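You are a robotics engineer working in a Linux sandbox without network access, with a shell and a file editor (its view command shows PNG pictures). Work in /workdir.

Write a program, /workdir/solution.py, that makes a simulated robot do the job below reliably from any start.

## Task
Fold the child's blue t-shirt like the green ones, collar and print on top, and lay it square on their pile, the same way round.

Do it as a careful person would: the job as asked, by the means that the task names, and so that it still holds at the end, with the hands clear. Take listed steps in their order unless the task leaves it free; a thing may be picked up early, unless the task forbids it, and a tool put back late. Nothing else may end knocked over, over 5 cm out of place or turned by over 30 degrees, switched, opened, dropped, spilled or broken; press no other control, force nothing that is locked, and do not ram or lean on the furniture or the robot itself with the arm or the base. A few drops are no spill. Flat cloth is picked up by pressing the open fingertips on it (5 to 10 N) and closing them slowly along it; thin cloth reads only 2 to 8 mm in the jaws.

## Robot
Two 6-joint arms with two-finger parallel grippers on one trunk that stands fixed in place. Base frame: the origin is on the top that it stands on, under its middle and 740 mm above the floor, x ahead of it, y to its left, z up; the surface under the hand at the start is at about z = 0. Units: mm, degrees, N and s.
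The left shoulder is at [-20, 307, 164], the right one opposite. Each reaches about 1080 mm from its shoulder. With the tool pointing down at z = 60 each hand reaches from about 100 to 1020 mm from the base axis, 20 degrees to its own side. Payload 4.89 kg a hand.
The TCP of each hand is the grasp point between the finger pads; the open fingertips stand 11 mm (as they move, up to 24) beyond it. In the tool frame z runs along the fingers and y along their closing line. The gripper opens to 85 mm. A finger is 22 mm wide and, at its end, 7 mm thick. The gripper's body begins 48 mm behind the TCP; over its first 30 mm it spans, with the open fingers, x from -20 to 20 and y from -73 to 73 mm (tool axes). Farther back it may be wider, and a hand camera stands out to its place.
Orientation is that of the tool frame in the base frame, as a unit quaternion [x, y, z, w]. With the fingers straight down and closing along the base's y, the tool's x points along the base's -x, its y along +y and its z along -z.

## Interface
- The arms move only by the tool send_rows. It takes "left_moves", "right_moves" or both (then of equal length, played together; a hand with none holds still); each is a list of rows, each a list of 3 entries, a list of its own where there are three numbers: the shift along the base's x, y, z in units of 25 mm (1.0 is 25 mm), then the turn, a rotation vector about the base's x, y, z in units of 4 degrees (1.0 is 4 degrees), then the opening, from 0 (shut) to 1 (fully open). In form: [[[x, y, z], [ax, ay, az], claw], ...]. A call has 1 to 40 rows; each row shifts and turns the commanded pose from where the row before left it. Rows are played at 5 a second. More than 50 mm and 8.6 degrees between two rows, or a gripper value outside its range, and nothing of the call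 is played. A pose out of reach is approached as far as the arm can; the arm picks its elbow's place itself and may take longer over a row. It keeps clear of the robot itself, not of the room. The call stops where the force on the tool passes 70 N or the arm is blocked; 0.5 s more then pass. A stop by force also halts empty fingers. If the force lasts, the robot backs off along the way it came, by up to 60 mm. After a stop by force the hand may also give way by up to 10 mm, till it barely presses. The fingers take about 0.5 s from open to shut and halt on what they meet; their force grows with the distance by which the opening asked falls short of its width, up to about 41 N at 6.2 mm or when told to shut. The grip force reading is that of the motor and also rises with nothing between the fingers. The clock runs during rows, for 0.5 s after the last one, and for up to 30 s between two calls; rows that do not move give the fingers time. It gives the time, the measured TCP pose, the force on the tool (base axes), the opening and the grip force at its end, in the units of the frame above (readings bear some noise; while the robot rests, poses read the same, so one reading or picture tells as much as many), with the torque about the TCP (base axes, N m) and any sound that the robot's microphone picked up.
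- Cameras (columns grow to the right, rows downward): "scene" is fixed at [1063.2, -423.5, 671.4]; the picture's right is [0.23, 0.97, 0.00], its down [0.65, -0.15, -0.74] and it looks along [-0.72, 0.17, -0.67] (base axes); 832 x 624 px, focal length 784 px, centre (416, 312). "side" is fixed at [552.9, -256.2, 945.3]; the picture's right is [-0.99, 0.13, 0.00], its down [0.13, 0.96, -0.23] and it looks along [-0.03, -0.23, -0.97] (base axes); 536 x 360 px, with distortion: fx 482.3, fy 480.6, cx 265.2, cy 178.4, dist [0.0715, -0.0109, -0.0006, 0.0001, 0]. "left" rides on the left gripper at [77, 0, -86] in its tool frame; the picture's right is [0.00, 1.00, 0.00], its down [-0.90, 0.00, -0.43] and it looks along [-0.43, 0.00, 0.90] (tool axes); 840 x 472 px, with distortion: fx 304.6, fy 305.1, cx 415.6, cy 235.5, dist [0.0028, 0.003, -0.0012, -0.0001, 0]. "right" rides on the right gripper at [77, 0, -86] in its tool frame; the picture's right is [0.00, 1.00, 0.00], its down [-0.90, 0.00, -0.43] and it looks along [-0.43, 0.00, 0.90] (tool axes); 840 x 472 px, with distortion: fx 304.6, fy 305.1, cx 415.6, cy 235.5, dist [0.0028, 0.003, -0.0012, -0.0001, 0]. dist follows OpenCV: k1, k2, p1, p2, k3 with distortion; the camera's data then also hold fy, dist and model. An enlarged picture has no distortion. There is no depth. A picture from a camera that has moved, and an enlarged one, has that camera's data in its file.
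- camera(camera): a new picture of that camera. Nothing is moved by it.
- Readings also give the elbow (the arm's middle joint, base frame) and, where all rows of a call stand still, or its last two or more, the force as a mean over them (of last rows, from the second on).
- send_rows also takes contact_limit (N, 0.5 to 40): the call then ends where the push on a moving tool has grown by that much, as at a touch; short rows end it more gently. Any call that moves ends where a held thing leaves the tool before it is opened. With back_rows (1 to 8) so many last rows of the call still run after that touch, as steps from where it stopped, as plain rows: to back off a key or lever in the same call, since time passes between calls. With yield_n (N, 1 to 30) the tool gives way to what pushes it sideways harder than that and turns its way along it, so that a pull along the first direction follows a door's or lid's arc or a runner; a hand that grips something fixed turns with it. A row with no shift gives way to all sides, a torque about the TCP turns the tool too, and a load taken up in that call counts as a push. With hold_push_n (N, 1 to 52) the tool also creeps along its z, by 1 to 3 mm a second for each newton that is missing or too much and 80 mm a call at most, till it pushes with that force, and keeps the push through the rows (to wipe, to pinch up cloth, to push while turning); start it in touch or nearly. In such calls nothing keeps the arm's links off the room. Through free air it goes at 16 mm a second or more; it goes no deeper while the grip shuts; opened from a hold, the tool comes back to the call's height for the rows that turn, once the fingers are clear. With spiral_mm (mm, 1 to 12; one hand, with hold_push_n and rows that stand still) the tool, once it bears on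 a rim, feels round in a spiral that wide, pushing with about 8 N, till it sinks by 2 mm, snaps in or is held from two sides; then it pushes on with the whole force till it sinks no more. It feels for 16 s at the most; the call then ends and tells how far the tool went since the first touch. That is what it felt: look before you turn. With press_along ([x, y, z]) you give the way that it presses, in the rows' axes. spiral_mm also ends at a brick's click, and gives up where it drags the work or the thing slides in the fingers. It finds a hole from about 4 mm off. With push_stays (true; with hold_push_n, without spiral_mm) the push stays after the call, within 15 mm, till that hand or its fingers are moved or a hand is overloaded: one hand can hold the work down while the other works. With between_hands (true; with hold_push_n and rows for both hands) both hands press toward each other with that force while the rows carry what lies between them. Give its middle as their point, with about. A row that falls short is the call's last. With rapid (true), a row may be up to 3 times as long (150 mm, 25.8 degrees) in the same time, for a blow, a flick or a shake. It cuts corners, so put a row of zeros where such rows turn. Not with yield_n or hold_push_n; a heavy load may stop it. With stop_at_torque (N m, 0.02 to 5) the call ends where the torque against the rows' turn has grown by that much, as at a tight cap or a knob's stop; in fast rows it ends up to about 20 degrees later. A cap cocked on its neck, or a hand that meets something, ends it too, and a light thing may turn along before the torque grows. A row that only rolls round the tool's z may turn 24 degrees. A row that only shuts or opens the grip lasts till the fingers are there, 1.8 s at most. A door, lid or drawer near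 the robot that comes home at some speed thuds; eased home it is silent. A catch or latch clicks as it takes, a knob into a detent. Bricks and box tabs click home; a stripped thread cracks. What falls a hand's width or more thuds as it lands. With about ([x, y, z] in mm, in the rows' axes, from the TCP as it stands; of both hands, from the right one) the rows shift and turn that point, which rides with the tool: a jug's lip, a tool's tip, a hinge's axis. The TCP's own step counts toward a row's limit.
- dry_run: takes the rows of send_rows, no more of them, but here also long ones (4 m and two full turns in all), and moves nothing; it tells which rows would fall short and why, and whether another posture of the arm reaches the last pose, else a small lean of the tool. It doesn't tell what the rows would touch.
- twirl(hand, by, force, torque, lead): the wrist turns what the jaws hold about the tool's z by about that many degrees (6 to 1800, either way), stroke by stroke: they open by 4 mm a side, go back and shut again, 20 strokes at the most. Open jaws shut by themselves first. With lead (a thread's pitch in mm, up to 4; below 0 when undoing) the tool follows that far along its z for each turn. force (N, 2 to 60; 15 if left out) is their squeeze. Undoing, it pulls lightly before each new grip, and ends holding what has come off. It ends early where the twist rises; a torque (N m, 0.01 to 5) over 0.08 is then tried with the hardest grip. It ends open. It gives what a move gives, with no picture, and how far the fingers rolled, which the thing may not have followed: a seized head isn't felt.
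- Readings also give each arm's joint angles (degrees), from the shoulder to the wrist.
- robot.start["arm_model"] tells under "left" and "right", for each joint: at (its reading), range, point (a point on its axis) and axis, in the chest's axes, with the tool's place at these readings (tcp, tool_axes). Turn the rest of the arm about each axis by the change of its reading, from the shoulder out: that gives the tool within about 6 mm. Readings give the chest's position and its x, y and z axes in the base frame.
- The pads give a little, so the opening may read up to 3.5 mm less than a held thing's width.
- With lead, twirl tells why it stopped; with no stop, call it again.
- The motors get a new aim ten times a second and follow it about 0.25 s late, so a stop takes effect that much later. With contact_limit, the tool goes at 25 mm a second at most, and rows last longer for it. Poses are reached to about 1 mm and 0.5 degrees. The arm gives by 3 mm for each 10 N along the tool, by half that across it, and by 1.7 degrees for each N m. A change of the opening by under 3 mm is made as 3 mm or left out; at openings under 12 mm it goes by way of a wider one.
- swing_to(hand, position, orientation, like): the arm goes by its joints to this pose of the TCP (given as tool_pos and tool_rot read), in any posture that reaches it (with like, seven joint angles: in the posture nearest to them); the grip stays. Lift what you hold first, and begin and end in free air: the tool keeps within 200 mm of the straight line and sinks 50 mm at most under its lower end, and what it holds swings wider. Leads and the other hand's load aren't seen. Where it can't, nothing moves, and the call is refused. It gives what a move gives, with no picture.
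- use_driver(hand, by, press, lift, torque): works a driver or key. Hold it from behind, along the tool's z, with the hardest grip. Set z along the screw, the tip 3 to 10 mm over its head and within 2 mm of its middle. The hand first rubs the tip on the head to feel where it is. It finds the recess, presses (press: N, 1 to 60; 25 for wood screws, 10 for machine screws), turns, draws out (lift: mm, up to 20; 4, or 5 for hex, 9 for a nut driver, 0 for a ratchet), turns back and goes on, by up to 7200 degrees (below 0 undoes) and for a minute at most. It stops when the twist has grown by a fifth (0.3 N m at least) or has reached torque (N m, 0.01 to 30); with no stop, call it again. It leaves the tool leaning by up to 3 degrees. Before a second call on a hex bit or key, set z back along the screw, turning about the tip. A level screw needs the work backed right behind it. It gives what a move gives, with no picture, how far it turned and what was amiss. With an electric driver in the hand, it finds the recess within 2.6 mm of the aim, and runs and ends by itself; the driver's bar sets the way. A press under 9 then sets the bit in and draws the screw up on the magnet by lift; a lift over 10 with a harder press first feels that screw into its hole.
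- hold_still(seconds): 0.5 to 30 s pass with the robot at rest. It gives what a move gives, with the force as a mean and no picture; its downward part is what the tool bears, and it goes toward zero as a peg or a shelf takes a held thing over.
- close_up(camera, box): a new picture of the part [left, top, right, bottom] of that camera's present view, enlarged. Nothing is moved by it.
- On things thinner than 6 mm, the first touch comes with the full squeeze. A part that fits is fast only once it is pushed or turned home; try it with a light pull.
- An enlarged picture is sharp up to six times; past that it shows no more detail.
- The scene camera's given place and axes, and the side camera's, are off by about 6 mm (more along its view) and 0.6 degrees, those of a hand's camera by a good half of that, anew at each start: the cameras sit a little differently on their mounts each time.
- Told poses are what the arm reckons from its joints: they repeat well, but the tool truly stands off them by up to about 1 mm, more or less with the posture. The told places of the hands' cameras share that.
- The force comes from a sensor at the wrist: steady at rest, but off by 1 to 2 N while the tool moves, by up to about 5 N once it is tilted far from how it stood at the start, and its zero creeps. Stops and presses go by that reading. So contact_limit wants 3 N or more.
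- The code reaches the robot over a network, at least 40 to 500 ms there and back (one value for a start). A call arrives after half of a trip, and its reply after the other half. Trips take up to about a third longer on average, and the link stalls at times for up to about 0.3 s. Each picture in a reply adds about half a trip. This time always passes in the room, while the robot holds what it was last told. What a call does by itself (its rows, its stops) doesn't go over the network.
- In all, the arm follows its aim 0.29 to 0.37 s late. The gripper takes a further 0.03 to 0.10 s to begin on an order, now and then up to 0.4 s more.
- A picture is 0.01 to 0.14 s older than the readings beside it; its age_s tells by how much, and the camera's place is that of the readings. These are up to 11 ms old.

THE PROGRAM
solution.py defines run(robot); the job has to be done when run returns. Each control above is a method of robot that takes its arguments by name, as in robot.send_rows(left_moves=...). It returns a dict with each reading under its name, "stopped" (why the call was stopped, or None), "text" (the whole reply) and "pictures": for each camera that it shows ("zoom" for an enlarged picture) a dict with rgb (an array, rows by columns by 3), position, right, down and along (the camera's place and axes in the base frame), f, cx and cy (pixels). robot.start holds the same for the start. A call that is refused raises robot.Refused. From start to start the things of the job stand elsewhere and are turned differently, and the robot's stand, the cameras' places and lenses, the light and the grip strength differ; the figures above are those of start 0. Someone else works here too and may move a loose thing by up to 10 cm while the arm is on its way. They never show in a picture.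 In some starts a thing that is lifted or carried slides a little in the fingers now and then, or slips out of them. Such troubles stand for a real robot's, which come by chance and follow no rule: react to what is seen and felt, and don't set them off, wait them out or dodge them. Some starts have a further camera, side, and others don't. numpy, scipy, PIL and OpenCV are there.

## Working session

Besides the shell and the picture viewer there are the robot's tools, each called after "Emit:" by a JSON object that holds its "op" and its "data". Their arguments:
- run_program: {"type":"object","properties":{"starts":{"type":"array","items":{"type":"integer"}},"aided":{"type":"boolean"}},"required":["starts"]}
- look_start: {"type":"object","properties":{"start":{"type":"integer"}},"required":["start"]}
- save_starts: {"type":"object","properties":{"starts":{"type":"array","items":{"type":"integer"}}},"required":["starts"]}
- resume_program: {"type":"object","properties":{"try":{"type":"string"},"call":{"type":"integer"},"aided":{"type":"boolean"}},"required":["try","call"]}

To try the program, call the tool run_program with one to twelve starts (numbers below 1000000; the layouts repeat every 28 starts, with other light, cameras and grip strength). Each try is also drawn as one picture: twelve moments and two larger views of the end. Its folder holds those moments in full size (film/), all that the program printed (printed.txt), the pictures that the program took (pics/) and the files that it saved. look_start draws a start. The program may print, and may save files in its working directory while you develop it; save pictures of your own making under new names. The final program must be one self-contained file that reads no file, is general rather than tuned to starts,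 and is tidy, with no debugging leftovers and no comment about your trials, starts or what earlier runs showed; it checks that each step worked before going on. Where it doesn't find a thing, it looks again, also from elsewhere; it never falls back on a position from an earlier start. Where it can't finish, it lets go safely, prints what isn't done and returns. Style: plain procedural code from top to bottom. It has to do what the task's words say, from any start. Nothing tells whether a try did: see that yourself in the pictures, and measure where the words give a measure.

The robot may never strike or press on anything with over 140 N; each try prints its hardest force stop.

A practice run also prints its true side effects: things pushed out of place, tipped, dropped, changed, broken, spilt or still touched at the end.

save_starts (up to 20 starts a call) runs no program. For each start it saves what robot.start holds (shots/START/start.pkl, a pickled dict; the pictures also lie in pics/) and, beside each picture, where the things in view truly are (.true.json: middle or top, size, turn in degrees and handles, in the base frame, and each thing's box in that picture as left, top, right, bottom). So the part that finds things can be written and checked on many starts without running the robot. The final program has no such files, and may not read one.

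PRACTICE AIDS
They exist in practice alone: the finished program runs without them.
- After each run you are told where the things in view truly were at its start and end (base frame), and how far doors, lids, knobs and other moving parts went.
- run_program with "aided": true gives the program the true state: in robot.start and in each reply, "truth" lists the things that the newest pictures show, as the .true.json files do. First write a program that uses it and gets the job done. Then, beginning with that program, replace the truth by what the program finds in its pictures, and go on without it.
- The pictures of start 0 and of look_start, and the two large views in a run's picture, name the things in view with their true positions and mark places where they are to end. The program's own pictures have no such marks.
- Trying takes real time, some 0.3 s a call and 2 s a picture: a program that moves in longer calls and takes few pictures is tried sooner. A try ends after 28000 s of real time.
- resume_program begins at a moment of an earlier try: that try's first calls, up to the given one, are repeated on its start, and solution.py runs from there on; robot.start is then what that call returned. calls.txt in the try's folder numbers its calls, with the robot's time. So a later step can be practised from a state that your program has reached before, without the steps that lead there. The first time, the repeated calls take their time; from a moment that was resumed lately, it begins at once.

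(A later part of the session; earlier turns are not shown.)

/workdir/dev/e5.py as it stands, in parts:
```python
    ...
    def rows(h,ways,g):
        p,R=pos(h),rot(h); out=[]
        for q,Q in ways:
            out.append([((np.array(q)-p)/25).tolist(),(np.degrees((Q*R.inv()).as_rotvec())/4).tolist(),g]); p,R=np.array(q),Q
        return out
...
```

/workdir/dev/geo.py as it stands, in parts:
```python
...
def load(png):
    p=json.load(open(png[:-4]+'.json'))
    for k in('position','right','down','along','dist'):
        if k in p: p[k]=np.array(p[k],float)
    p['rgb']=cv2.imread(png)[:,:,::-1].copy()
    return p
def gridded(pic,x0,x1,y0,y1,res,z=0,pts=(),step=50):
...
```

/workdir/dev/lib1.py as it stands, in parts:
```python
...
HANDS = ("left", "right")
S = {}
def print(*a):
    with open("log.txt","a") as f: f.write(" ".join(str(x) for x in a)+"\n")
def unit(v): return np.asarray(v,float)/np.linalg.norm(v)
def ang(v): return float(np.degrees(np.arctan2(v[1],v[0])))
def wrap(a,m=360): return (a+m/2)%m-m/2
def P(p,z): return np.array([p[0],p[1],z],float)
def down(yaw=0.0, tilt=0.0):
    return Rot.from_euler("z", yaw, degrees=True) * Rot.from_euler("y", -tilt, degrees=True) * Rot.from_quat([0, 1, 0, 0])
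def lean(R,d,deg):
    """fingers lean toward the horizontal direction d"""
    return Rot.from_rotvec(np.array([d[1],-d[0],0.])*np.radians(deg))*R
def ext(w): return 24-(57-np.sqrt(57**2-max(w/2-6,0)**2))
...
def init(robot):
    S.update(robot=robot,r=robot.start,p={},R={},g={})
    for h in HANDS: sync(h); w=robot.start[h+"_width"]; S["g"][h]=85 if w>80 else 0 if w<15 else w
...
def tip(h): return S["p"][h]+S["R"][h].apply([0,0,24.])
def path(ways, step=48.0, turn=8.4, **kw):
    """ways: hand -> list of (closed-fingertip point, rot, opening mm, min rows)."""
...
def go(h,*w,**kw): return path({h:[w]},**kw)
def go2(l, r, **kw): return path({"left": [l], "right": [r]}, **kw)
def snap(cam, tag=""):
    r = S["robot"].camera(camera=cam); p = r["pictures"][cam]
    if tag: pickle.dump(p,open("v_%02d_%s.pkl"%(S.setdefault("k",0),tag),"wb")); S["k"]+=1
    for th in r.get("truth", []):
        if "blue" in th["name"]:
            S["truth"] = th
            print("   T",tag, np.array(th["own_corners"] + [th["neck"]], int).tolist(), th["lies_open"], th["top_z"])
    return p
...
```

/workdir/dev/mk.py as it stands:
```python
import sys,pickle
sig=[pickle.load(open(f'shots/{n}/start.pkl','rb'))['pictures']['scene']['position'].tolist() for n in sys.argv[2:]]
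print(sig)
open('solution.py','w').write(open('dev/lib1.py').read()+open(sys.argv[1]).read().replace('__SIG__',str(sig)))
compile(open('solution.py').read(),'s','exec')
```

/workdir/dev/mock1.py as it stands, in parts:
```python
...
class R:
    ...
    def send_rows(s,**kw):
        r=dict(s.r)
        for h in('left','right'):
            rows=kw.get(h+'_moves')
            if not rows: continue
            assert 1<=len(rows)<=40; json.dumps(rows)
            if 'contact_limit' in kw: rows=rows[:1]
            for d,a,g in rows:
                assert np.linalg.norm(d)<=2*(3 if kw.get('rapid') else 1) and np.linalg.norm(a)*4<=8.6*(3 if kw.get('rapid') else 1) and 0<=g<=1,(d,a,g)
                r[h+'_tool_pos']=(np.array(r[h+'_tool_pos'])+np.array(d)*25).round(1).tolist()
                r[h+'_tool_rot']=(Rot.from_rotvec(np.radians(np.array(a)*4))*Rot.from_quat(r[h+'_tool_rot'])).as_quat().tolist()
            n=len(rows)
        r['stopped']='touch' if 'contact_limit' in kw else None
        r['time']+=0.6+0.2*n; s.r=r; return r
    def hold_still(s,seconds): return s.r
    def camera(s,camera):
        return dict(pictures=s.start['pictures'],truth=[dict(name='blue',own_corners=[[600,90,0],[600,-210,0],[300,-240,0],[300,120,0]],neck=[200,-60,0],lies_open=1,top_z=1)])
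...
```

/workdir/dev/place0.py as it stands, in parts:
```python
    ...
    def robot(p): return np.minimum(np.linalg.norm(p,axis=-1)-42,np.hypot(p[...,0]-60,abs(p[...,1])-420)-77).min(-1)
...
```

View /workdir/tmp/m.jpg

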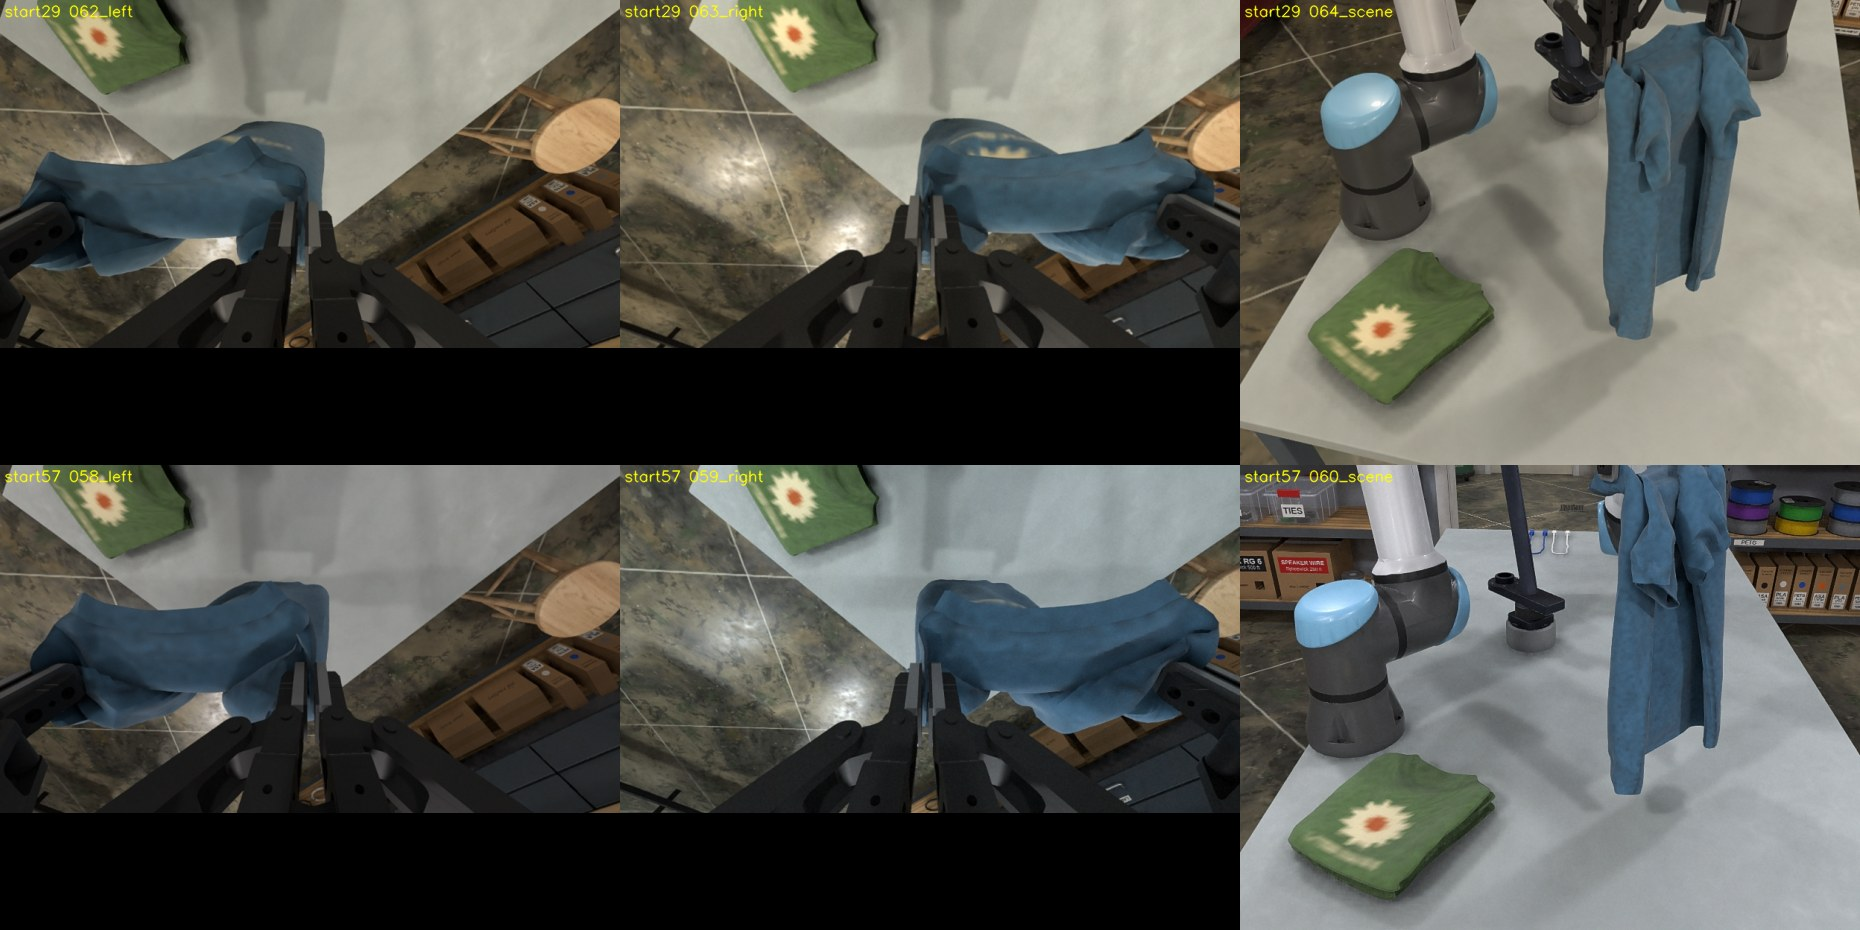

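View /workdir/tmp/m2.jpg

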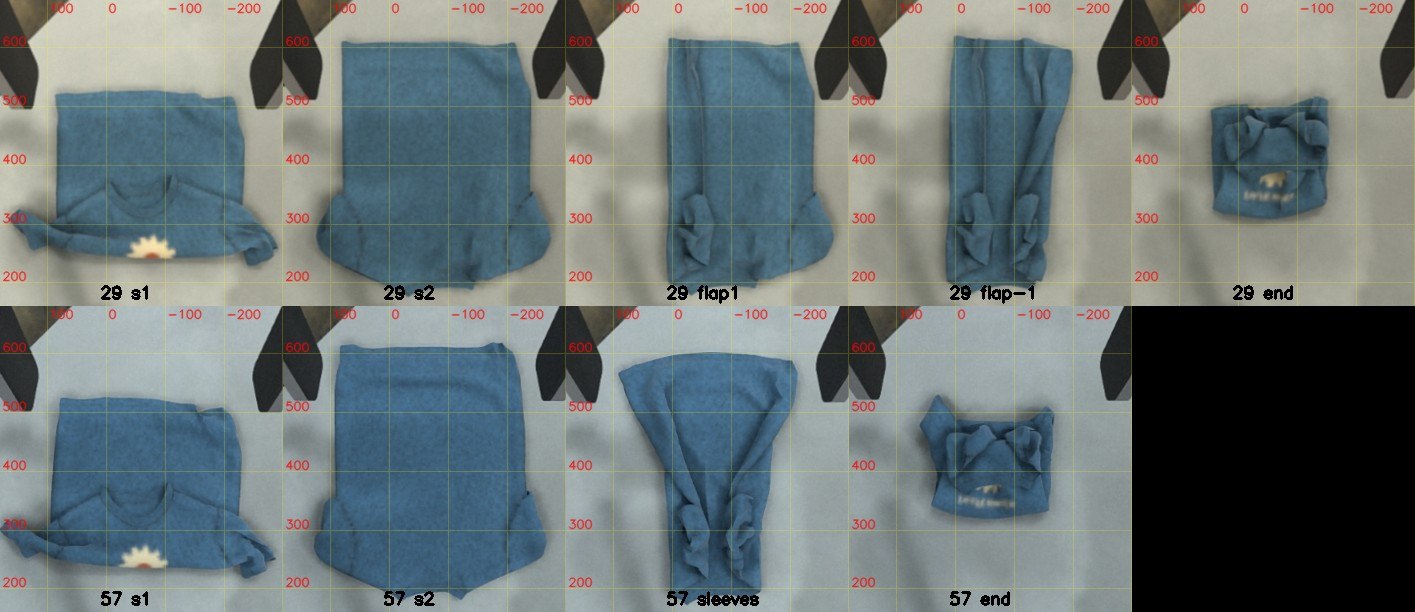

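```bash
cd /workdir; cut -c1-170 runs/009_start29/log.txt; python - <<'E'
import json,numpy as np
for n in range(28):
    T=json.load(open(f'shots/{n}/pics/000_scene.true.json'))['things']
    o=[]
    for t in T:
        if 'shirt' in t['name'] or 'blue' in t['name']:
            o.append((t['name'][:10],[int(x) for x in t.get('middle',t.get('top'))],t.get('turn',t.get('yaw'))))
    if n==1: print(T)
E
```

```text
variant 1
  t=2.1 real 2 l [392.7, -137.7, 204.2] w85.2 F[0.2, 0.1, -0.1] r [598.5, -341.1, 203.6] w85.2 F[-0.4, 0.1, -0.4] 
  t=4.5 real 7 l [412.6, -218.1, 30.3] w48.5 F[0.0, 0.0, 0.3] r [599.5, -341.1, 30.7] w48.5 F[-0.1, 0.3, 1.1] 
  t=5.8 real 11 l [412.9, -217.8, 24.7] w48.5 F[-0.2, -0.4, 0.0] r [599.5, -340.8, 28.8] w48.5 F[-0.3, 0.2, 2.0] 
  t=9.0 real 39 l [412.6, -217.9, 27.7] w4.5 F[-0.2, 0.3, -0.1] r [599.1, -341.5, 31.2] w5.2 F[-0.5, 0.3, 1.9] 
  t=12.6 real 40 l [559.5, 128.7, 363.9] w4.5 F[-0.2, -2.6, -0.4] r [559.5, -249.3, 363.2] w4.8 F[0.0, 2.2, -0.9] 
  t=14.3 real 16 l [560.1, 138.9, 364.1] w4.5 F[0.0, -4.4, -0.8] r [559.7, -259.8, 361.8] w4.8 F[0.1, 4.5, -0.2] stopped in row 2 (right hand): the force on the tool chan
   OFF left 31
   OFF right 30
  t=18.3 real 38 l [260.0, 135.4, 36.1] w4.5 F[0.0, -3.1, 0.0] r [261.0, -256.8, 37.9] w4.8 F[0.5, 3.4, 0.1] 
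  t=20.6 real 19 l [259.2, 136.2, 106.0] w45.5 F[-0.3, 0.7, -0.6] r [259.6, -257.3, 106.8] w44.8 F[-0.1, 0.2, -0.8] 
  t=23.8 real 7 l [399.2, 330.4, 283.7] w84.8 F[-0.1, -0.1, -0.4] r [439.6, -59.1, 402.3] w85.2 F[0.0, 0.2, -0.5] 
   T s1 [[520, 87, 6], [511, -208, 2], [261, -266, 1], [300, 157, 1], [364, -59, 6]] 0.63 35.0
  t=26.6 real 3 l [500.3, 67.3, 153.6] w84.8 F[0.2, 0.0, -0.3] r [493.0, -186.8, 155.6] w85.2 F[0.3, 0.5, -0.5] 
  t=28.6 real 5 l [500.5, 67.1, 27.8] w25.5 F[0.2, -0.1, 0.6] r [493.8, -186.8, 28.7] w25.5 F[0.2, 0.1, 0.5] 
  t=29.9 real 12 l [500.7, 66.9, 26.6] w26.0 F[-0.6, 0.3, 7.1] r [493.8, -186.7, 27.4] w26.0 F[-0.7, -0.3, 5.8] 
  t=37.5 real 67 l [500.9, 66.4, 27.1] w5.5 F[-0.9, -2.1, 6.5] r [493.8, -186.5, 27.7] w5.2 F[0.1, 2.1, 7.2] 
  t=41.5 real 37 l [199.2, 68.9, 463.0] w2.8 F[0.1, -1.8, -0.6] r [199.3, -188.7, 462.6] w2.8 F[0.1, 2.1, -0.5] 
  t=43.0 real 13 l [199.3, 74.5, 463.6] w2.8 F[0.4, -4.1, -0.7] r [198.9, -194.4, 462.2] w2.8 F[0.4, 4.5, -0.8] stopped in row 2 (right hand): the force on the tool chang
   OFF left 33
   OFF right 34
  t=48.0 real 44 l [584.7, 70.5, 32.1] w2.8 F[-0.4, -2.6, 0.8] r [584.5, -190.8, 33.4] w2.8 F[0.3, 3.1, -0.6] 
  t=50.3 real 17 l [584.7, 72.1, 101.1] w30.0 F[-0.2, 0.2, 0.0] r [584.1, -191.5, 101.7] w29.5 F[0.2, 0.0, -0.4] 
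  t=52.9 real 4 l [400.1, 328.8, 283.6] w85.2 F[0.0, 0.4, -0.4] r [459.5, -59.3, 401.4] w85.2 F[0.2, 0.2, -0.6] 
   T s2 [[611, 82, 2], [595, -193, 2], [300, -246, 1], [304, 103, 1], [194, -83, 7]] 0.89 31.0
  t=55.9 real 3 l [588.6, 66.5, 172.9] w85.2 F[-0.2, -0.1, -0.7] r [288.5, 95.9, 174.7] w84.8 F[0.1, -0.2, -0.7] 
  t=59.9 real 9 l [589.1, 76.6, 28.9] w25.5 F[0.4, -0.3, 0.2] r [289.6, 106.4, 30.9] w26.5 F[0.3, 0.0, -0.2] 
  t=61.2 real 11 l [589.4, 74.6, 28.0] w26.0 F[0.2, 0.9, 8.0] r [289.2, 104.5, 28.9] w26.5 F[-0.2, 1.3, 7.7] 
  t=73.5 real 148 l [589.1, 74.3, 28.3] w2.8 F[-1.3, -0.3, 7.2] r [289.5, 104.1, 29.1] w6.0 F[1.1, -0.1, 6.7] 
  t=76.9 real 53 l [587.9, -32.2, 32.1] w2.8 F[-1.8, 1.2, 1.8] r [289.5, -60.9, 32.2] w5.2 F[1.0, 1.0, 4.4] 
  t=80.3 real 45 l [588.5, -47.3, 123.1] w26.0 F[0.0, 0.0, -0.6] r [288.6, -76.3, 122.5] w26.5 F[0.2, 0.0, -0.7] 
  t=83.7 real 6 l [398.9, 330.7, 282.1] w85.2 F[0.2, 0.0, -0.2] r [459.7, -60.6, 400.6] w85.2 F[-0.2, 0.5, -0.9] 
   T flap1 [[605, -29, 29], [595, -194, 2], [300, -246, 1], [283, -15, 12], [195, -83, 4]] 0.69 38.0
  t=88.6 real 6 l [289.4, -232.8, 172.5] w85.2 F[-0.3, 0.4, 0.0] r [573.2, -180.2, 172.9] w85.2 F[0.1, 0.6, -0.5] 
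  t=90.6 real 9 l [289.4, -233.8, 28.6] w26.8 F[-0.1, 0.5, 5.5] r [573.2, -180.4, 27.7] w26.5 F[-0.6, -0.3, 3.9] 
  t=92.0 real 18 l [289.4, -233.7, 28.5] w26.8 F[-0.5, 0.4, 6.1] r [573.6, -180.3, 27.3] w26.8 F[-1.5, -0.3, 6.7] 
  t=99.6 real 95 l [289.8, -233.3, 29.1] w6.5 F[-0.2, -0.4, 5.3] r [573.6, -179.9, 28.0] w6.0 F[0.4, 0.5, 6.6] 
  t=103.2 real 37 l [288.8, -88.3, 30.3] w6.0 F[0.1, -0.8, 2.0] r [571.5, -144.1, 29.8] w3.5 F[0.0, -0.3, -1.3] 
  t=106.1 real 19 l [288.3, -75.3, 123.2] w26.0 F[0.3, 0.5, -0.6] r [572.0, -131.5, 124.0] w26.5 F[-0.2, 0.3, -0.9] 
  t=109.1 real 4 l [399.4, 330.6, 282.7] w85.2 F[0.1, 0.5, -0.1] r [458.9, -60.0, 401.5] w85.2 F[0.1, 0.3, -0.6] 
   T flap-1 [[607, -40, 29], [588, -184, 2], [298, -122, 10], [285, -10, 11], [194, -74, 2]] 0.52 38.0
  t=112.3 real 3 l [222.7, 3.2, 150.5] w82.0 F[-4.7, 14.6, -3.4] r [225.7, -140.7, 154.5] w82.8 F[5.2, -14.5, 2.7] 
  t=115.2 real 11 l [225.7, -0.5, 33.2] w36.5 F[0.3, 0.4, 0.5] r [224.6, -137.4, 33.2] w36.0 F[0.5, 0.3, -0.2] 
  t=116.6 real 9 l [225.1, -1.0, 28.4] w36.8 F[0.8, 0.2, 0.7] r [224.5, -137.2, 28.8] w36.0 F[-0.3, 0.1, -0.2] 
  t=124.2 real 58 l [224.8, -1.0, 30.0] w4.5 F[0.4, 0.3, 0.9] r [224.5, -137.0, 30.4] w4.5 F[-0.2, 0.2, 0.4] 
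  t=128.2 real 41 l [440.8, 1.9, 453.9] w4.5 F[-0.4, -0.2, -0.8] r [440.8, -140.8, 454.0] w4.0 F[-0.3, 0.5, -1.0] 
  t=130.9 real 21 l [440.4, -128.8, 454.8] w4.5 F[0.1, 0.4, -0.8] r [440.8, -271.6, 453.9] w4.0 F[-0.2, 0.8, -1.4] 
   T hangL [[511, -144, 77], [528, -248, 71], [490, -263, 379], [500, -126, 383], [412, -210, 423]] 0.13 454.0
   T hangR [[509, -146, 78], [526, -242, 72], [490, -263, 379], [500, -126, 383], [412, -210, 423]] 0.13 454.0
   T hangS [[510, -145, 78], [530, -248, 72], [490, -263, 379], [500, -126, 383], [412, -210, 423]] 0.13 454.0
  t=136.5 real 20 l [440.8, 10.9, 454.2] w4.5 F[-0.2, -0.2, -0.2] r [440.7, -131.0, 454.0] w4.0 F[-0.1, -0.4, -1.0] 
  t=141.3 real 40 l [425.9, 10.3, 41.5] w4.5 F[-0.7, -0.3, 2.4] r [425.7, -130.9, 41.7] w4.0 F[-0.7, 0.7, 3.1] 
  t=143.7 real 23 l [425.7, 11.4, 109.5] w36.0 F[-0.1, -0.6, -0.4] r [426.1, -131.1, 109.5] w36.0 F[-0.2, -0.1, -1.5] 
  t=146.2 real 5 l [400.9, 329.5, 284.3] w85.2 F[0.6, 0.6, -0.5] r [460.6, -60.0, 401.0] w85.2 F[-0.4, 0.2, -0.7] 
   T end [[502, -4, 12], [512, -138, 18], [453, -112, 9], [462, 9, 17], [392, -73, 33]] 0.25 62.0Traceback (most recent call last):
  File "<stdin>", line 7, in <module>
TypeError: 'NoneType' object is not iterable
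```

```bash
cd /workdir; python - <<'E'
import json,numpy as np
print(json.load(open('shots/1/pics/000_scene.true.json')))
for n in range(28):
    o={}
    import glob
    for f in glob.glob(f'shots/{n}/pics/*.true.json'):
        for t in json.load(open(f))['things']:
            o[t['name']]=t
    print(n,[(k[:14],[int(x) for x in (t.get('position') or t.get('centre') or t.get('center') or [0])],t.get('yaw',t.get('turn'))) for k,t in o.items()])
E
```

```text
{'time_s': 0.0, 'things': [{'name': 'blue t-shirt', 'centre': [541.0, -264.0, 21.0], 'corners': [[612.0, -368.0, 3.0], [598.0, -153.0, 19.0], [395.0, -209.0, 3.0], [484.0, -403.0, 5.0]], 'top_z': 67.0, 'own_corners': [[501.0, -276.0, 3.0], [501.0, -301.0, 2.0], [597.0, -342.0, 1.0], [406.0, -237.0, 2.0]], 'lies_open': 0.29, 'neck': [517.0, -220.0, 1.0], 'box': [258, 371, 517, 602]}, {'name': 'folded green t-shirt', 'centre': [302.0, -490.0, 31.0], 'size': [189.0, 229.0, 21.0], 'yaw': 20.0, 'tilt': 0, 'foot_top_z': [21.0, 42.0], 'box': [328, 188, 533, 333]}, {'name': 'folded green t-shirt', 'centre': [293.0, -487.0, 10.0], 'size': [189.0, 229.0, 21.0], 'yaw': 17.0, 'tilt': 0, 'foot_top_z': [-2.0, 22.0], 'box': [337, 249, 539, 344]}]}
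0 [('blue t-shirt', [636, -438, 21], None), ('folded green t', [394, -600, 10], 64.0)]
1 [('blue t-shirt', [541, -264, 21], None), ('folded green t', [293, -487, 10], 17.0)]
2 [('blue t-shirt', [356, 7, 21], None)]
3 [('blue t-shirt', [595, -360, 21], None), ('folded green t', [348, -450, 10], 53.0)]
4 [('blue t-shirt', [651, -292, 21], None), ('folded green t', [335, -513, 10], 30.0)]
5 [('blue t-shirt', [307, 239, 21], None), ('folded green t', [450, 46, 10], 135.0)]
6 [('blue t-shirt', [199, 193, 21], None), ('folded green t', [401, -23, 10], 124.0)]
7 [('blue t-shirt', [674, -366, 21], None), ('folded green t', [424, -578, 10], 66.0)]
8 [('blue t-shirt', [600, -225, 21], None), ('folded green t', [304, -476, 10], 40.0)]
9 [('blue t-shirt', [281, 208, 21], None), ('folded green t', [463, -10, 10], 110.0)]
10 [('blue t-shirt', [567, -314, 21], None), ('folded green t', [306, -545, 10], 45.0)]
11 [('blue t-shirt', [550, -327, 21], None), ('folded green t', [303, -508, 10], 62.0)]
12 [('blue t-shirt', [270, 259, 21], None), ('folded green t', [400, 29, 10], 116.0)]
13 [('blue t-shirt', [562, -375, 21], None), ('folded green t', [340, -548, 10], 45.0)]
14 [('blue t-shirt', [698, -389, 21], None), ('folded green t', [403, -649, 10], 46.0)]
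15 [('blue t-shirt', [218, 187, 21], None), ('folded green t', [365, -25, 10], 159.0)]
16 [('blue t-shirt', [264, 314, 21], None), ('folded green t', [517, 265, 10], 164.0)]
17 [('blue t-shirt', [595, -317, 21], None), ('folded green t', [387, -510, 10], 57.0)]
18 [('blue t-shirt', [253, 250, 21], None), ('folded green t', [512, -13, 10], 145.0)]
19 [('blue t-shirt', [523, -207, 21], None), ('folded green t', [290, -514, 10], 44.0)]
20 [('blue t-shirt', [258, 261, 21], None), ('folded green t', [468, -32, 10], 137.0)]
21 [('blue t-shirt', [231, 211, 21], None), ('folded green t', [395, 26, 10], 125.0)]
22 [('blue t-shirt', [287, 251, 21], None), ('folded green t', [507, -39, 10], 133.0)]
23 [('blue t-shirt', [203, 181, 21], None), ('folded green t', [450, -64, 10], 140.0)]
24 [('blue t-shirt', [632, -283, 21], None), ('folded green t', [317, -478, 10], 68.0)]
25 [('blue t-shirt', [172, 190, 21], None), ('folded green t', [448, -42, 10], 131.0)]
26 [('blue t-shirt', [590, -221, 21], None), ('folded green t', [331, -447, 10], 52.0)]
27 [('blue t-shirt', [304, 279, 21], None), ('folded green t', [425, -16, 10], 119.0)]
```

```bash
cd /workdir; cat > dev/e7.py <<'E'
SIG=__SIG__
def project(pic,Q):
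    d=np.asarray(Q,float)-pic['position']; z=d@pic['along']; zz=np.where(z>1,z,np.nan)
    x=(d@pic['right'])/zz; y=(d@pic['down'])/zz
    return np.stack([pic['cx']+pic['f']*x,pic['cy']+pic.get('fy',pic['f'])*y],-1)
def cloud(pic,z=4):
    X,Y=np.meshgrid(np.arange(130,700,1.5),np.arange(-320,200,1.5),indexing='ij')
    uv=np.nan_to_num(project(pic,np.stack([X,Y,0*X+z],-1)),nan=-9).astype(np.float32)
    L=np.log(cv2.remap(pic['rgb'],uv[...,0],uv[...,1],cv2.INTER_LINEAR).astype(np.float32)+4)
    c=cv2.GaussianBlur(L[...,2]-L[...,0],(0,0),1); c0=np.median(c[L.mean(2)>np.percentile(L.mean(2),70)])
    m=((c-c0>0.33)&(L.mean(2)>3.5)).astype(np.uint8)
    m=cv2.morphologyEx(m,cv2.MORPH_OPEN,np.ones((3,3),np.uint8))
    n,lab,st,_=cv2.connectedComponentsWithStats(m); m=lab==1+st[1:,4].argmax()
    return np.stack([X[m],Y[m]],1)
def variant(robot):
    p=robot.start["pictures"]["scene"]["position"]
    return int(np.argmin([np.linalg.norm(p-np.array(s)) for s in SIG]))
Y0=-60
def look(tag,x=400,z=4):
    go2(([400,330,260],down(-30),40),([x+50,Y0,380],down(0,-25),85)); return cloud(snap("right",tag),z)
def pinch(spots,w,thick=3,hover=50):
    e=24-ext(w)
    lift={h:R.apply([0,0,e]) for h,(p,R) in spots.items()}
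    side={h:abs(R.apply([11.,0,0])[2])+abs(R.apply([0,w/2+5,0])[2]) for h,(p,R) in spots.items()}
    path({h:[(P(p,hover+side[h]),R,w),(P(p,thick+1+side[h])+lift[h],None,None,2)] for h,(p,R) in spots.items()})
    for k in range(3):
        r=path({h:[(None,None,None,3)] for h in spots},hold_push_n=7,press_along=[0,0,-1])
        if min(r[h+"_ft_force"][2] for h in spots)>3.5: break
    t0={h:tip(h) for h in spots}
    ws=[x for x in (w*0.66,w*0.4) if x>13]+[0]
    path({h:[(t0[h]-spots[h][1].apply([0,0,ext(x)-ext(w)]),None,x) for k,x in enumerate(ws)] for h in spots})
def release(hands,w=26,up=60):
    path({h:[(None,None,w,1),(tip(h)-S["R"][h].apply([0,0,30])+[0,0,8],),(tip(h)-S["R"][h].apply([0,0,30])+[0,0,up],)] for h in hands})
def stretch():
    go2((tip("left")+[0,40,0],),(tip("right")-[0,40,0],),contact_limit=3,step=10)
    return tip("left")[1]-3,tip("right")[1]+3
def lay(pts,yl,yr,step=40):
    path({"left":[([x,yl,z],) for x,z in pts],"right":[([x,yr,z],) for x,z in pts]},step=step)
def flap(spots,s,U,yc,mode,t0,t1,inset,w=26):
    """spots: hand->(edge xy, fold offset)"""
    out=np.array([0,s*1.]); R={h:down(0) if mode=="perp" else down(-90*s) for h in spots}
    path({h:[(P(p-out*inset,140),R[h],w)] for h,(p,U) in spots.items()})
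    pinch({h:(p-out*inset,lean(R[h],-out,t0)) for h,(p,U) in spots.items()},w)
    ways={}
    for h,(p,U) in spots.items():
        d=abs(p[1]-yc)-U; yl=yc+s*U; di=d-inset-(4 if mode=="perp" else 0); ze=7+11*np.sin(np.radians(t1))
        ways[h]=[([p[0],yl+s*di*np.cos(a),di*0.85*np.sin(a)+4+(ze-4)*a/np.pi],lean(R[h],out,-t0+(t0+t1)*a/np.pi)) for a in np.radians([35,70,105,140,180])]
        ways[h][-1][0][1]-=s*(inset*0.5)
    path(ways,step=25)
    release(spots,w)
    path({h:[(tip(h)+[0,0,50],R[h])] for h in spots})
def run(robot):
    init(robot); var=variant(robot); print("variant",var)
    th=[t for t in robot.start["truth"] if "blue" in t["name"]][0]
    B,A=np.array(th["own_corners"][2][:2]),np.array(th["own_corners"][3][:2])
    pa,pb=A+[7,19],B+[2,1]
    go2((P(pa+[-20,80],180),down(15),48),(P(pb,180),down(-20),48))
    pinch({"left":(pa,down(15)),"right":(pb,down(-20))},48,thick=4,hover=60)
    path({"left":[(P(pa,130),),([560,Y0+190,340],down(60))],"right":[(P(pb,130),),([560,Y0-190,340],down(-60))]})
    yl,yr=stretch()
    lay([(560,276),(500,191),(340,36),(260,12)],yl,yr); release(HANDS,45)
    C=look("s1",380)
    a=C[(C@[1,1]).argmax()]; b=C[(C@[1,-1]).argmax()]; u=unit(a-b); n=np.array([u[1],-u[0]]); n*=-np.sign(n[0])
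    print("hem",a,b)
    pl,pr=a-u*18+n*11,b+u*18+n*11; w=125
    go2((P(pl,130),down(0),26),(P(pr,130),down(0),26))
    pinch({"left":(pl,down(0)),"right":(pr,down(0))},26)
    x0=200
    path({"left":[(P(pl,100),),([380,Y0+w,450],),([x0,Y0+w,450],)],"right":[(P(pr,100),),([380,Y0-w,450],),([x0,Y0-w,450],)]})
    yl,yr=stretch()
    lay([(x0,405),(x0+60,320),(x0+320,50),(x0+400,8)],yl,yr)
    release(HANDS,30)
    C=look("s2",400)
    mid=C[(C[:,0]>400)&(C[:,0]<500)]; yc=(mid[:,1].max()+mid[:,1].min())/2
    mode,t0,t1,inset=[("along",25,50,14),("along",0,45,7),("perp",0,35,9),("along",25,25,12),("along",20,45,12),("along",30,60,16)][var]
    for s in(1,-1):
        far,near=("left","right") if s==1 else ("right","left")
        hc=C[(C@[1,s]).argmax()]; q=C[abs(C[:,0]-(hc[0]-20))<3]; he=q[(q[:,1]*s).argmax()]
        se=C[(C[:,1]*s)>(C[:,1]*s).max()-3].mean(0); print("edge",he,se,yc)
        if var==4:
            for e in((se,96),(he,88)):
                flap({far:e},s,0,yc,mode,t0,t1,inset)
            if s==1: go("left",[420,250,150],down(0))
        else: flap({far:(he,88),near:(se,96)},s,0,yc,mode,t0,t1,inset)
        if s==1 and var!=4: go2(([400,250,200],down(0)),([400,-250,200],down(0)))
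    C=look("flaps",400,8)
    def end(y,sg): q=C[abs(C[:,1]-y)<8]; return (q[:,0]*sg).max()*sg
    hemfirst=var in(0,1,4)
    xh=(end(yc+62,1)+end(yc-62,1))/2; xn=(end(yc+50,-1)+end(yc-50,-1))/2; print("ends",xh,xn)
    if hemfirst:
        pl,pr=np.array([end(yc+64,1)-14,yc+64]),np.array([end(yc-64,1)-14,yc-64]); xe=xn+25; sg=-1; t1=0
    else:
        pl,pr=np.array([end(yc+68,-1)+12,yc+68]),np.array([end(yc-68,-1)+12,yc-68]); xe=xh-8; sg=1; t1=50
    d=np.array([-sg*1.,0]); y=np.array([0,1.])
    RR=lambda t:(lean(lean(down(0),-y,8),d,t),lean(lean(down(0),y,8),d,t))
    go2((P(pl+[0,20],130),RR(0)[0],26),(P(pr-[0,20],130),RR(0)[1],26))
    pinch({"left":(pl,RR(0)[0]),"right":(pr,RR(0)[1])},26,thick=5)
    xs=(pl[0]+pr[0])/2; xm=(xs+xe)/2; R=abs(xe-xs)/2
    arc=[(xm-sg*R*np.cos(a),R*0.8*np.sin(a)+6+16*a/np.pi,t1*a/np.pi) for a in np.radians([25,55,90,125,155,180])]
    path({h:[([x,p[1],z],RR(t)[k]) for x,z,t in arc] for k,(h,p) in enumerate((("left",pl),("right",pr)))},step=35)
    release(HANDS,26)
    C=look("half",(xm+xe)/2,10)
    w,inset,tilt=[(36,14,0),(50,14,18),(36,14,0),(50,10,35),(30,14,0),(70,22,10)][var]
    xf=end(yc,-sg); L=229; out=np.array([-sg*1.,0]); p=np.array([xf,yc])-out*inset; print("fold",xf)
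    g=[t for t in robot.start["truth"] if "green" in t["name"]]; g=max(g,key=lambda t:t["centre"][2])
    c=np.array(g["centre"][:2]); col=np.array([np.cos(np.radians(g["yaw"]+90)),np.sin(np.radians(g["yaw"]+90))])
    turn=wrap(ang(-col)-(ang(-out) if hemfirst else ang(out)))
    y0=0 if var==4 else 90*np.sign(-turn)
    R0=down(y0); R1=down(y0+turn); print("turn",turn,y0)
    go("right",P(p,130),R0,w)
    pinch({"right":(p,lean(R0,-out,tilt))},w,thick=3 if tilt else 8)
    path({"right":[(P(p-out*30,70),),(P(p-out*120,190),R0),(P(p-out*150,310),)]},step=35)
    s0=c+col*(L/2+5)
    path({"right":[(P(s0+[60,0],310),R1),(P(s0,310),None,None,3)]},step=35)
    S["r"]=robot.hold_still(seconds=0.6); snap("scene","hangS")
    Lp=L-inset+5; t1=[30,35,30,35,0,20][var]
    path({"right":[(P(s0-col*Lp*s,42+8+Lp*z),lean(R1,col,t1*s)) for s,z in((0,0.98),(0.25,0.86),(0.6,0.6),(0.85,0.32),(1,0.05))]},step=30)
    release(["right"],w)
    go("right",P(c+[80,0],330),down(0,-25),85); snap("right","end"); snap("scene","endS")
E
python dev/mk.py dev/e7.py 1 29 57 85 113 141; sed -i 's/def camera(s,camera):/def camera(s,camera):\n        import pickle as pk\n        return dict(pictures={camera:pk.load(open("\/workdir\/runs\/009_start57\/v_01_s2.pkl","rb"))},truth=[])/' dev/mock1.py; sed -i "s/s.r=r; return r/s.r=r; r['left_ft_force']=r['right_ft_force']=[0,0,7 if 'hold_push_n' in kw else 0]; return r/" dev/mock1.py; rm -f tmp/mock/log.txt; python dev/mock1.py 1 29 57 85 113 141; grep -v "t=" tmp/mock/log.txt | head -30
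```

```text
[[751.9, 155.2, 745.3], [846.2, -581.4, 770.8], [885.8, -762.7, 569.1], [896.4, 24.1, 574.9], [1162.9, -63.9, 659.4], [840.2, 144.2, 705.4]]
1 103.20000000000003
29 103.60000000000002
57 100.80000000000003
85 103.20000000000002
113 126.40000000000005
141 105.00000000000003
variant 0
   OFF left 30
   OFF right 30
hem [611.5  82. ] [ 601. -209.]
   OFF left 30
   OFF right 30
edge [589.   83.5] [274.75       124.66666667] -69.5
edge [ 578.5 -216.5] [ 281.5   -265.025] -69.5
ends 607.75 184.0
fold 608.5
turn 110.0 -90.0
variant 1
   OFF left 30
   OFF right 30
hem [611.5  82. ] [ 601. -209.]
   OFF left 30
   OFF right 30
edge [589.   83.5] [274.75       124.66666667] -69.5
edge [ 578.5 -216.5] [ 281.5   -265.025] -69.5
ends 607.75 184.0
fold 608.5
turn 110.0 -90.0
variant 2
   OFF left 30
   OFF right 30
hem [611.5  82. ] [ 601. -209.]
   OFF left 30
   OFF right 30
edge [589.   83.5] [274.75       124.66666667] -69.5
edge [ 578.5 -216.5] [ 281.5   -265.025] -69.5
```

Emit:
{"op": "run_program", "data": {"starts": [1,29,57,85,113,141], "aided": true}}

```text
start 1: the program ran to its end; ended at 139 s after 59 calls; force stops 0; side effects: none; picture: runs/010_start1/film.png
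truly, at the start (base frame, mm): blue t-shirt middle [541.0, -264.0, 21.0], its own corners (two of the hem, then the upper outer ends) [[501.0, -276.0, 3.0], [501.0, -301.0, 2.0], [597.0, -342.0, 1.0], [406.0, -237.0, 2.0]], the middle of its top edge [517.0, -220.0, 1.0], 29% lying open; folded green t-shirt middle [302.0, -490.0, 31.0], turned 20.0 degrees; folded green t-shirt middle [293.0, -487.0, 10.0], turned 17.0 degrees
truly, at the end (base frame, mm): blue t-shirt middle [309.0, -495.0, 62.0], its own corners (two of the hem, then the upper outer ends) [[251.0, -430.0, 43.0], [322.0, -387.0, 49.0], [346.0, -486.0, 50.0], [269.0, -488.0, 80.0]], the middle of its top edge [275.0, -403.0, 50.0], 23% lying open; folded green t-shirt middle [302.0, -490.0, 31.0], turned 20.0 degrees; folded green t-shirt middle [293.0, -487.0, 10.0], turned 17.0 degrees

start 29: the program ran to its end; ended at 152 s after 58 calls; force stops 0; side effects: none; picture: runs/010_start29/film.png
truly, at the start (base frame, mm): blue t-shirt middle [541.0, -264.0, 21.0], its own corners (two of the hem, then the upper outer ends) [[501.0, -276.0, 3.0], [501.0, -301.0, 2.0], [597.0, -342.0, 1.0], [406.0, -237.0, 2.0]], the middle of its top edge [517.0, -220.0, 1.0], 29% lying open; folded green t-shirt middle [302.0, -490.0, 31.0], turned 20.0 degrees; folded green t-shirt middle [293.0, -487.0, 10.0], turned 17.0 degrees
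truly, at the end (base frame, mm): blue t-shirt middle [319.0, -532.0, 62.0], its own corners (two of the hem, then the upper outer ends) [[258.0, -443.0, 47.0], [353.0, -436.0, 48.0], [346.0, -510.0, 68.0], [304.0, -536.0, 77.0]], the middle of its top edge [276.0, -435.0, 50.0], 24% lying open; folded green t-shirt middle [302.0, -490.0, 31.0], turned 20.0 degrees; folded green t-shirt middle [293.0, -487.0, 10.0], turned 17.0 degrees

start 57: the program ran to its end; ended at 168 s after 59 calls; force stops 0; side effects: none; picture: runs/010_start57/film.png
truly, at the start (base frame, mm): blue t-shirt middle [541.0, -264.0, 21.0], its own corners (two of the hem, then the upper outer ends) [[501.0, -276.0, 3.0], [501.0, -301.0, 2.0], [597.0, -342.0, 1.0], [406.0, -237.0, 2.0]], the middle of its top edge [517.0, -220.0, 1.0], 29% lying open; folded green t-shirt middle [302.0, -490.0, 31.0], turned 20.0 degrees; folded green t-shirt middle [293.0, -487.0, 10.0], turned 17.0 degrees
truly, at the end (base frame, mm): blue t-shirt middle [299.0, -487.0, 62.0], its own corners (two of the hem, then the upper outer ends) [[233.0, -443.0, 53.0], [290.0, -447.0, 43.0], [328.0, -357.0, 42.0], [259.0, -551.0, 43.0]], the middle of its top edge [246.0, -414.0, 49.0], 25% lying open; folded green t-shirt middle [302.0, -490.0, 31.0], turned 20.0 degrees; folded green t-shirt middle [293.0, -487.0, 10.0], turned 17.0 degrees

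start 85: the program ran to its end; ended at 164 s after 62 calls; force stops 0; side effects: none; picture: runs/010_start85/film.png
truly, at the start (base frame, mm): blue t-shirt middle [541.0, -264.0, 21.0], its own corners (two of the hem, then the upper outer ends) [[501.0, -276.0, 3.0], [501.0, -301.0, 2.0], [597.0, -342.0, 1.0], [406.0, -237.0, 2.0]], the middle of its top edge [517.0, -220.0, 1.0], 29% lying open; folded green t-shirt middle [302.0, -490.0, 31.0], turned 20.0 degrees; folded green t-shirt middle [293.0, -487.0, 10.0], turned 17.0 degrees
truly, at the end (base frame, mm): blue t-shirt middle [313.0, -496.0, 59.0], its own corners (two of the hem, then the upper outer ends) [[306.0, -452.0, 46.0], [333.0, -464.0, 44.0], [329.0, -357.0, 23.0], [272.0, -493.0, 63.0]], the middle of its top edge [251.0, -401.0, 43.0], 26% lying open; folded green t-shirt middle [302.0, -490.0, 31.0], turned 20.0 degrees; folded green t-shirt middle [293.0, -487.0, 10.0], turned 17.0 degrees

start 113: the program ran to its end; ended at 167 s after 75 calls; force stops 0; side effects: none; picture: runs/010_start113/film.png
truly, at the start (base frame, mm): blue t-shirt middle [541.0, -264.0, 21.0], its own corners (two of the hem, then the upper outer ends) [[501.0, -276.0, 3.0], [501.0, -301.0, 2.0], [597.0, -342.0, 1.0], [406.0, -237.0, 2.0]], the middle of its top edge [517.0, -220.0, 1.0], 29% lying open; folded green t-shirt middle [302.0, -490.0, 31.0], turned 20.0 degrees; folded green t-shirt middle [293.0, -487.0, 10.0], turned 17.0 degrees
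truly, at the end (base frame, mm): blue t-shirt middle [303.0, -490.0, 59.0], its own corners (two of the hem, then the upper outer ends) [[365.0, -500.0, 88.0], [327.0, -473.0, 58.0], [322.0, -358.0, 19.0], [183.0, -484.0, 11.0]], the middle of its top edge [270.0, -401.0, 46.0], 29% lying open; folded green t-shirt middle [302.0, -490.0, 31.0], turned 20.0 degrees; folded green t-shirt middle [293.0, -487.0, 10.0], turned 17.0 degrees

start 141: the program ran to its end; ended at 158 s after 59 calls; force stops 0; side effects: none; picture: runs/010_start141/film.png
truly, at the start (base frame, mm): blue t-shirt middle [541.0, -264.0, 21.0], its own corners (two of the hem, then the upper outer ends) [[501.0, -276.0, 3.0], [501.0, -301.0, 2.0], [597.0, -342.0, 1.0], [406.0, -237.0, 2.0]], the middle of its top edge [517.0, -220.0, 1.0], 29% lying open; folded green t-shirt middle [302.0, -490.0, 31.0], turned 20.0 degrees; folded green t-shirt middle [293.0, -487.0, 10.0], turned 17.0 degrees
truly, at the end (base frame, mm): blue t-shirt middle [306.0, -507.0, 63.0], its own corners (two of the hem, then the upper outer ends) [[247.0, -460.0, 52.0], [342.0, -447.0, 43.0], [322.0, -445.0, 55.0], [243.0, -534.0, 42.0]], the middle of its top edge [269.0, -406.0, 49.0], 25% lying open; folded green t-shirt middle [302.0, -490.0, 31.0], turned 20.0 degrees; folded green t-shirt middle [293.0, -487.0, 10.0], turned 17.0 degrees
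```

```bash
cd /workdir; cat > dev/views.py <<'E'
import sys,glob,pickle,os; sys.path.insert(0,'dev')
from geo import *
run=sys.argv[1]; rows=[]
for s in sys.argv[2:]:
    ims=[]
    for f in sorted(glob.glob(f'runs/{run}_start{s}/v_*.pkl')):
        tag=os.path.basename(f)[5:-4]
        p=pickle.load(open(f,'rb'))
        if tag in('s1','endS'): continue
        if tag[-1] in 'LRS': im=cv2.resize(p['rgb'][:,:,::-1],(400,306),interpolation=cv2.INTER_AREA)
        elif tag=='end': im=gridded(p,130,471,-650,-335,341/306.,55,step=100)[:306]
        else: im=gridded(p,160,680,-300,180,1.7,5,step=100)
        im=np.ascontiguousarray(im)
        cv2.putText(im,f'{s} {tag}',(100,298),0,0.55,(0,0,0),2); ims.append(im)
    rows.append(np.hstack(ims))
W=max(r.shape[1] for r in rows)
cv2.imwrite('tmp/m.jpg',np.vstack([np.pad(r,((0,0),(0,W-r.shape[1]),(0,0))) for r in rows]),[1,90])
E
python dev/views.py 010 1 29 57 85 113 141; grep -h "OFF\|stopped" runs/010_*/log.txt | cut -c1-60 | sort | uniq -c
```

```text
      1    OFF left 18
      1    OFF left 20
      1    OFF left 209
      1    OFF left 21
      1    OFF left 221
      1    OFF left 23
      1    OFF left 254
      2    OFF left 26
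      1    OFF left 28
      3    OFF left 29
      2    OFF left 33
      1    OFF left 50
      1    OFF left 53
      1    OFF left 9
      1    OFF right 10
      1    OFF right 18
      1    OFF right 19
      1    OFF right 20
      1    OFF right 23
      1    OFF right 27
      1    OFF right 28
      1    OFF right 30
      1    OFF right 31
      2    OFF right 32
      2    OFF right 35
      1    OFF right 49
      1   t=13.0 real 15 l [559.4, 137.4, 361.4] w3.8 F[-0.3, -4.1, 
      1   t=13.8 real 19 l [559.0, 141.4, 361.9] w4.5 F[-0.6, -4.3, 
      1   t=14.1 real 18 l [559.7, 136.9, 362.1] w5.3 F[-0.4, -2.9, 
      1   t=14.6 real 25 l [559.6, 140.8, 361.7] w4.0 F[-0.3, -5.0, 
      1   t=16.7 real 18 l [559.1, 140.8, 362.1] w4.4 F[-0.6, -5.6, 
      1   t=16.9 real 20 l [559.0, 142.3, 362.9] w4.5 F[-0.2, -4.3, 
      1   t=36.2 real 34 l [199.2, 79.1, 472.9] w3.2 F[-0.1, -2.6, -
      1   t=37.1 real 13 l [199.3, 83.9, 472.2] w2.0 F[-0.1, -1.7, -
      1   t=38.0 real 27 l [198.5, 85.6, 472.8] w3.3 F[-0.4, -2.9, -
      1   t=43.4 real 18 l [198.0, 87.0, 472.6] w1.6 F[-0.2, -2.7, 0
      1   t=44.6 real 11 l [199.3, 81.7, 474.0] w2.5 F[-0.5, -2.5, -
      1   t=50.6 real 14 l [199.0, 79.3, 473.6] w2.6 F[0.1, -2.4, -0
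```

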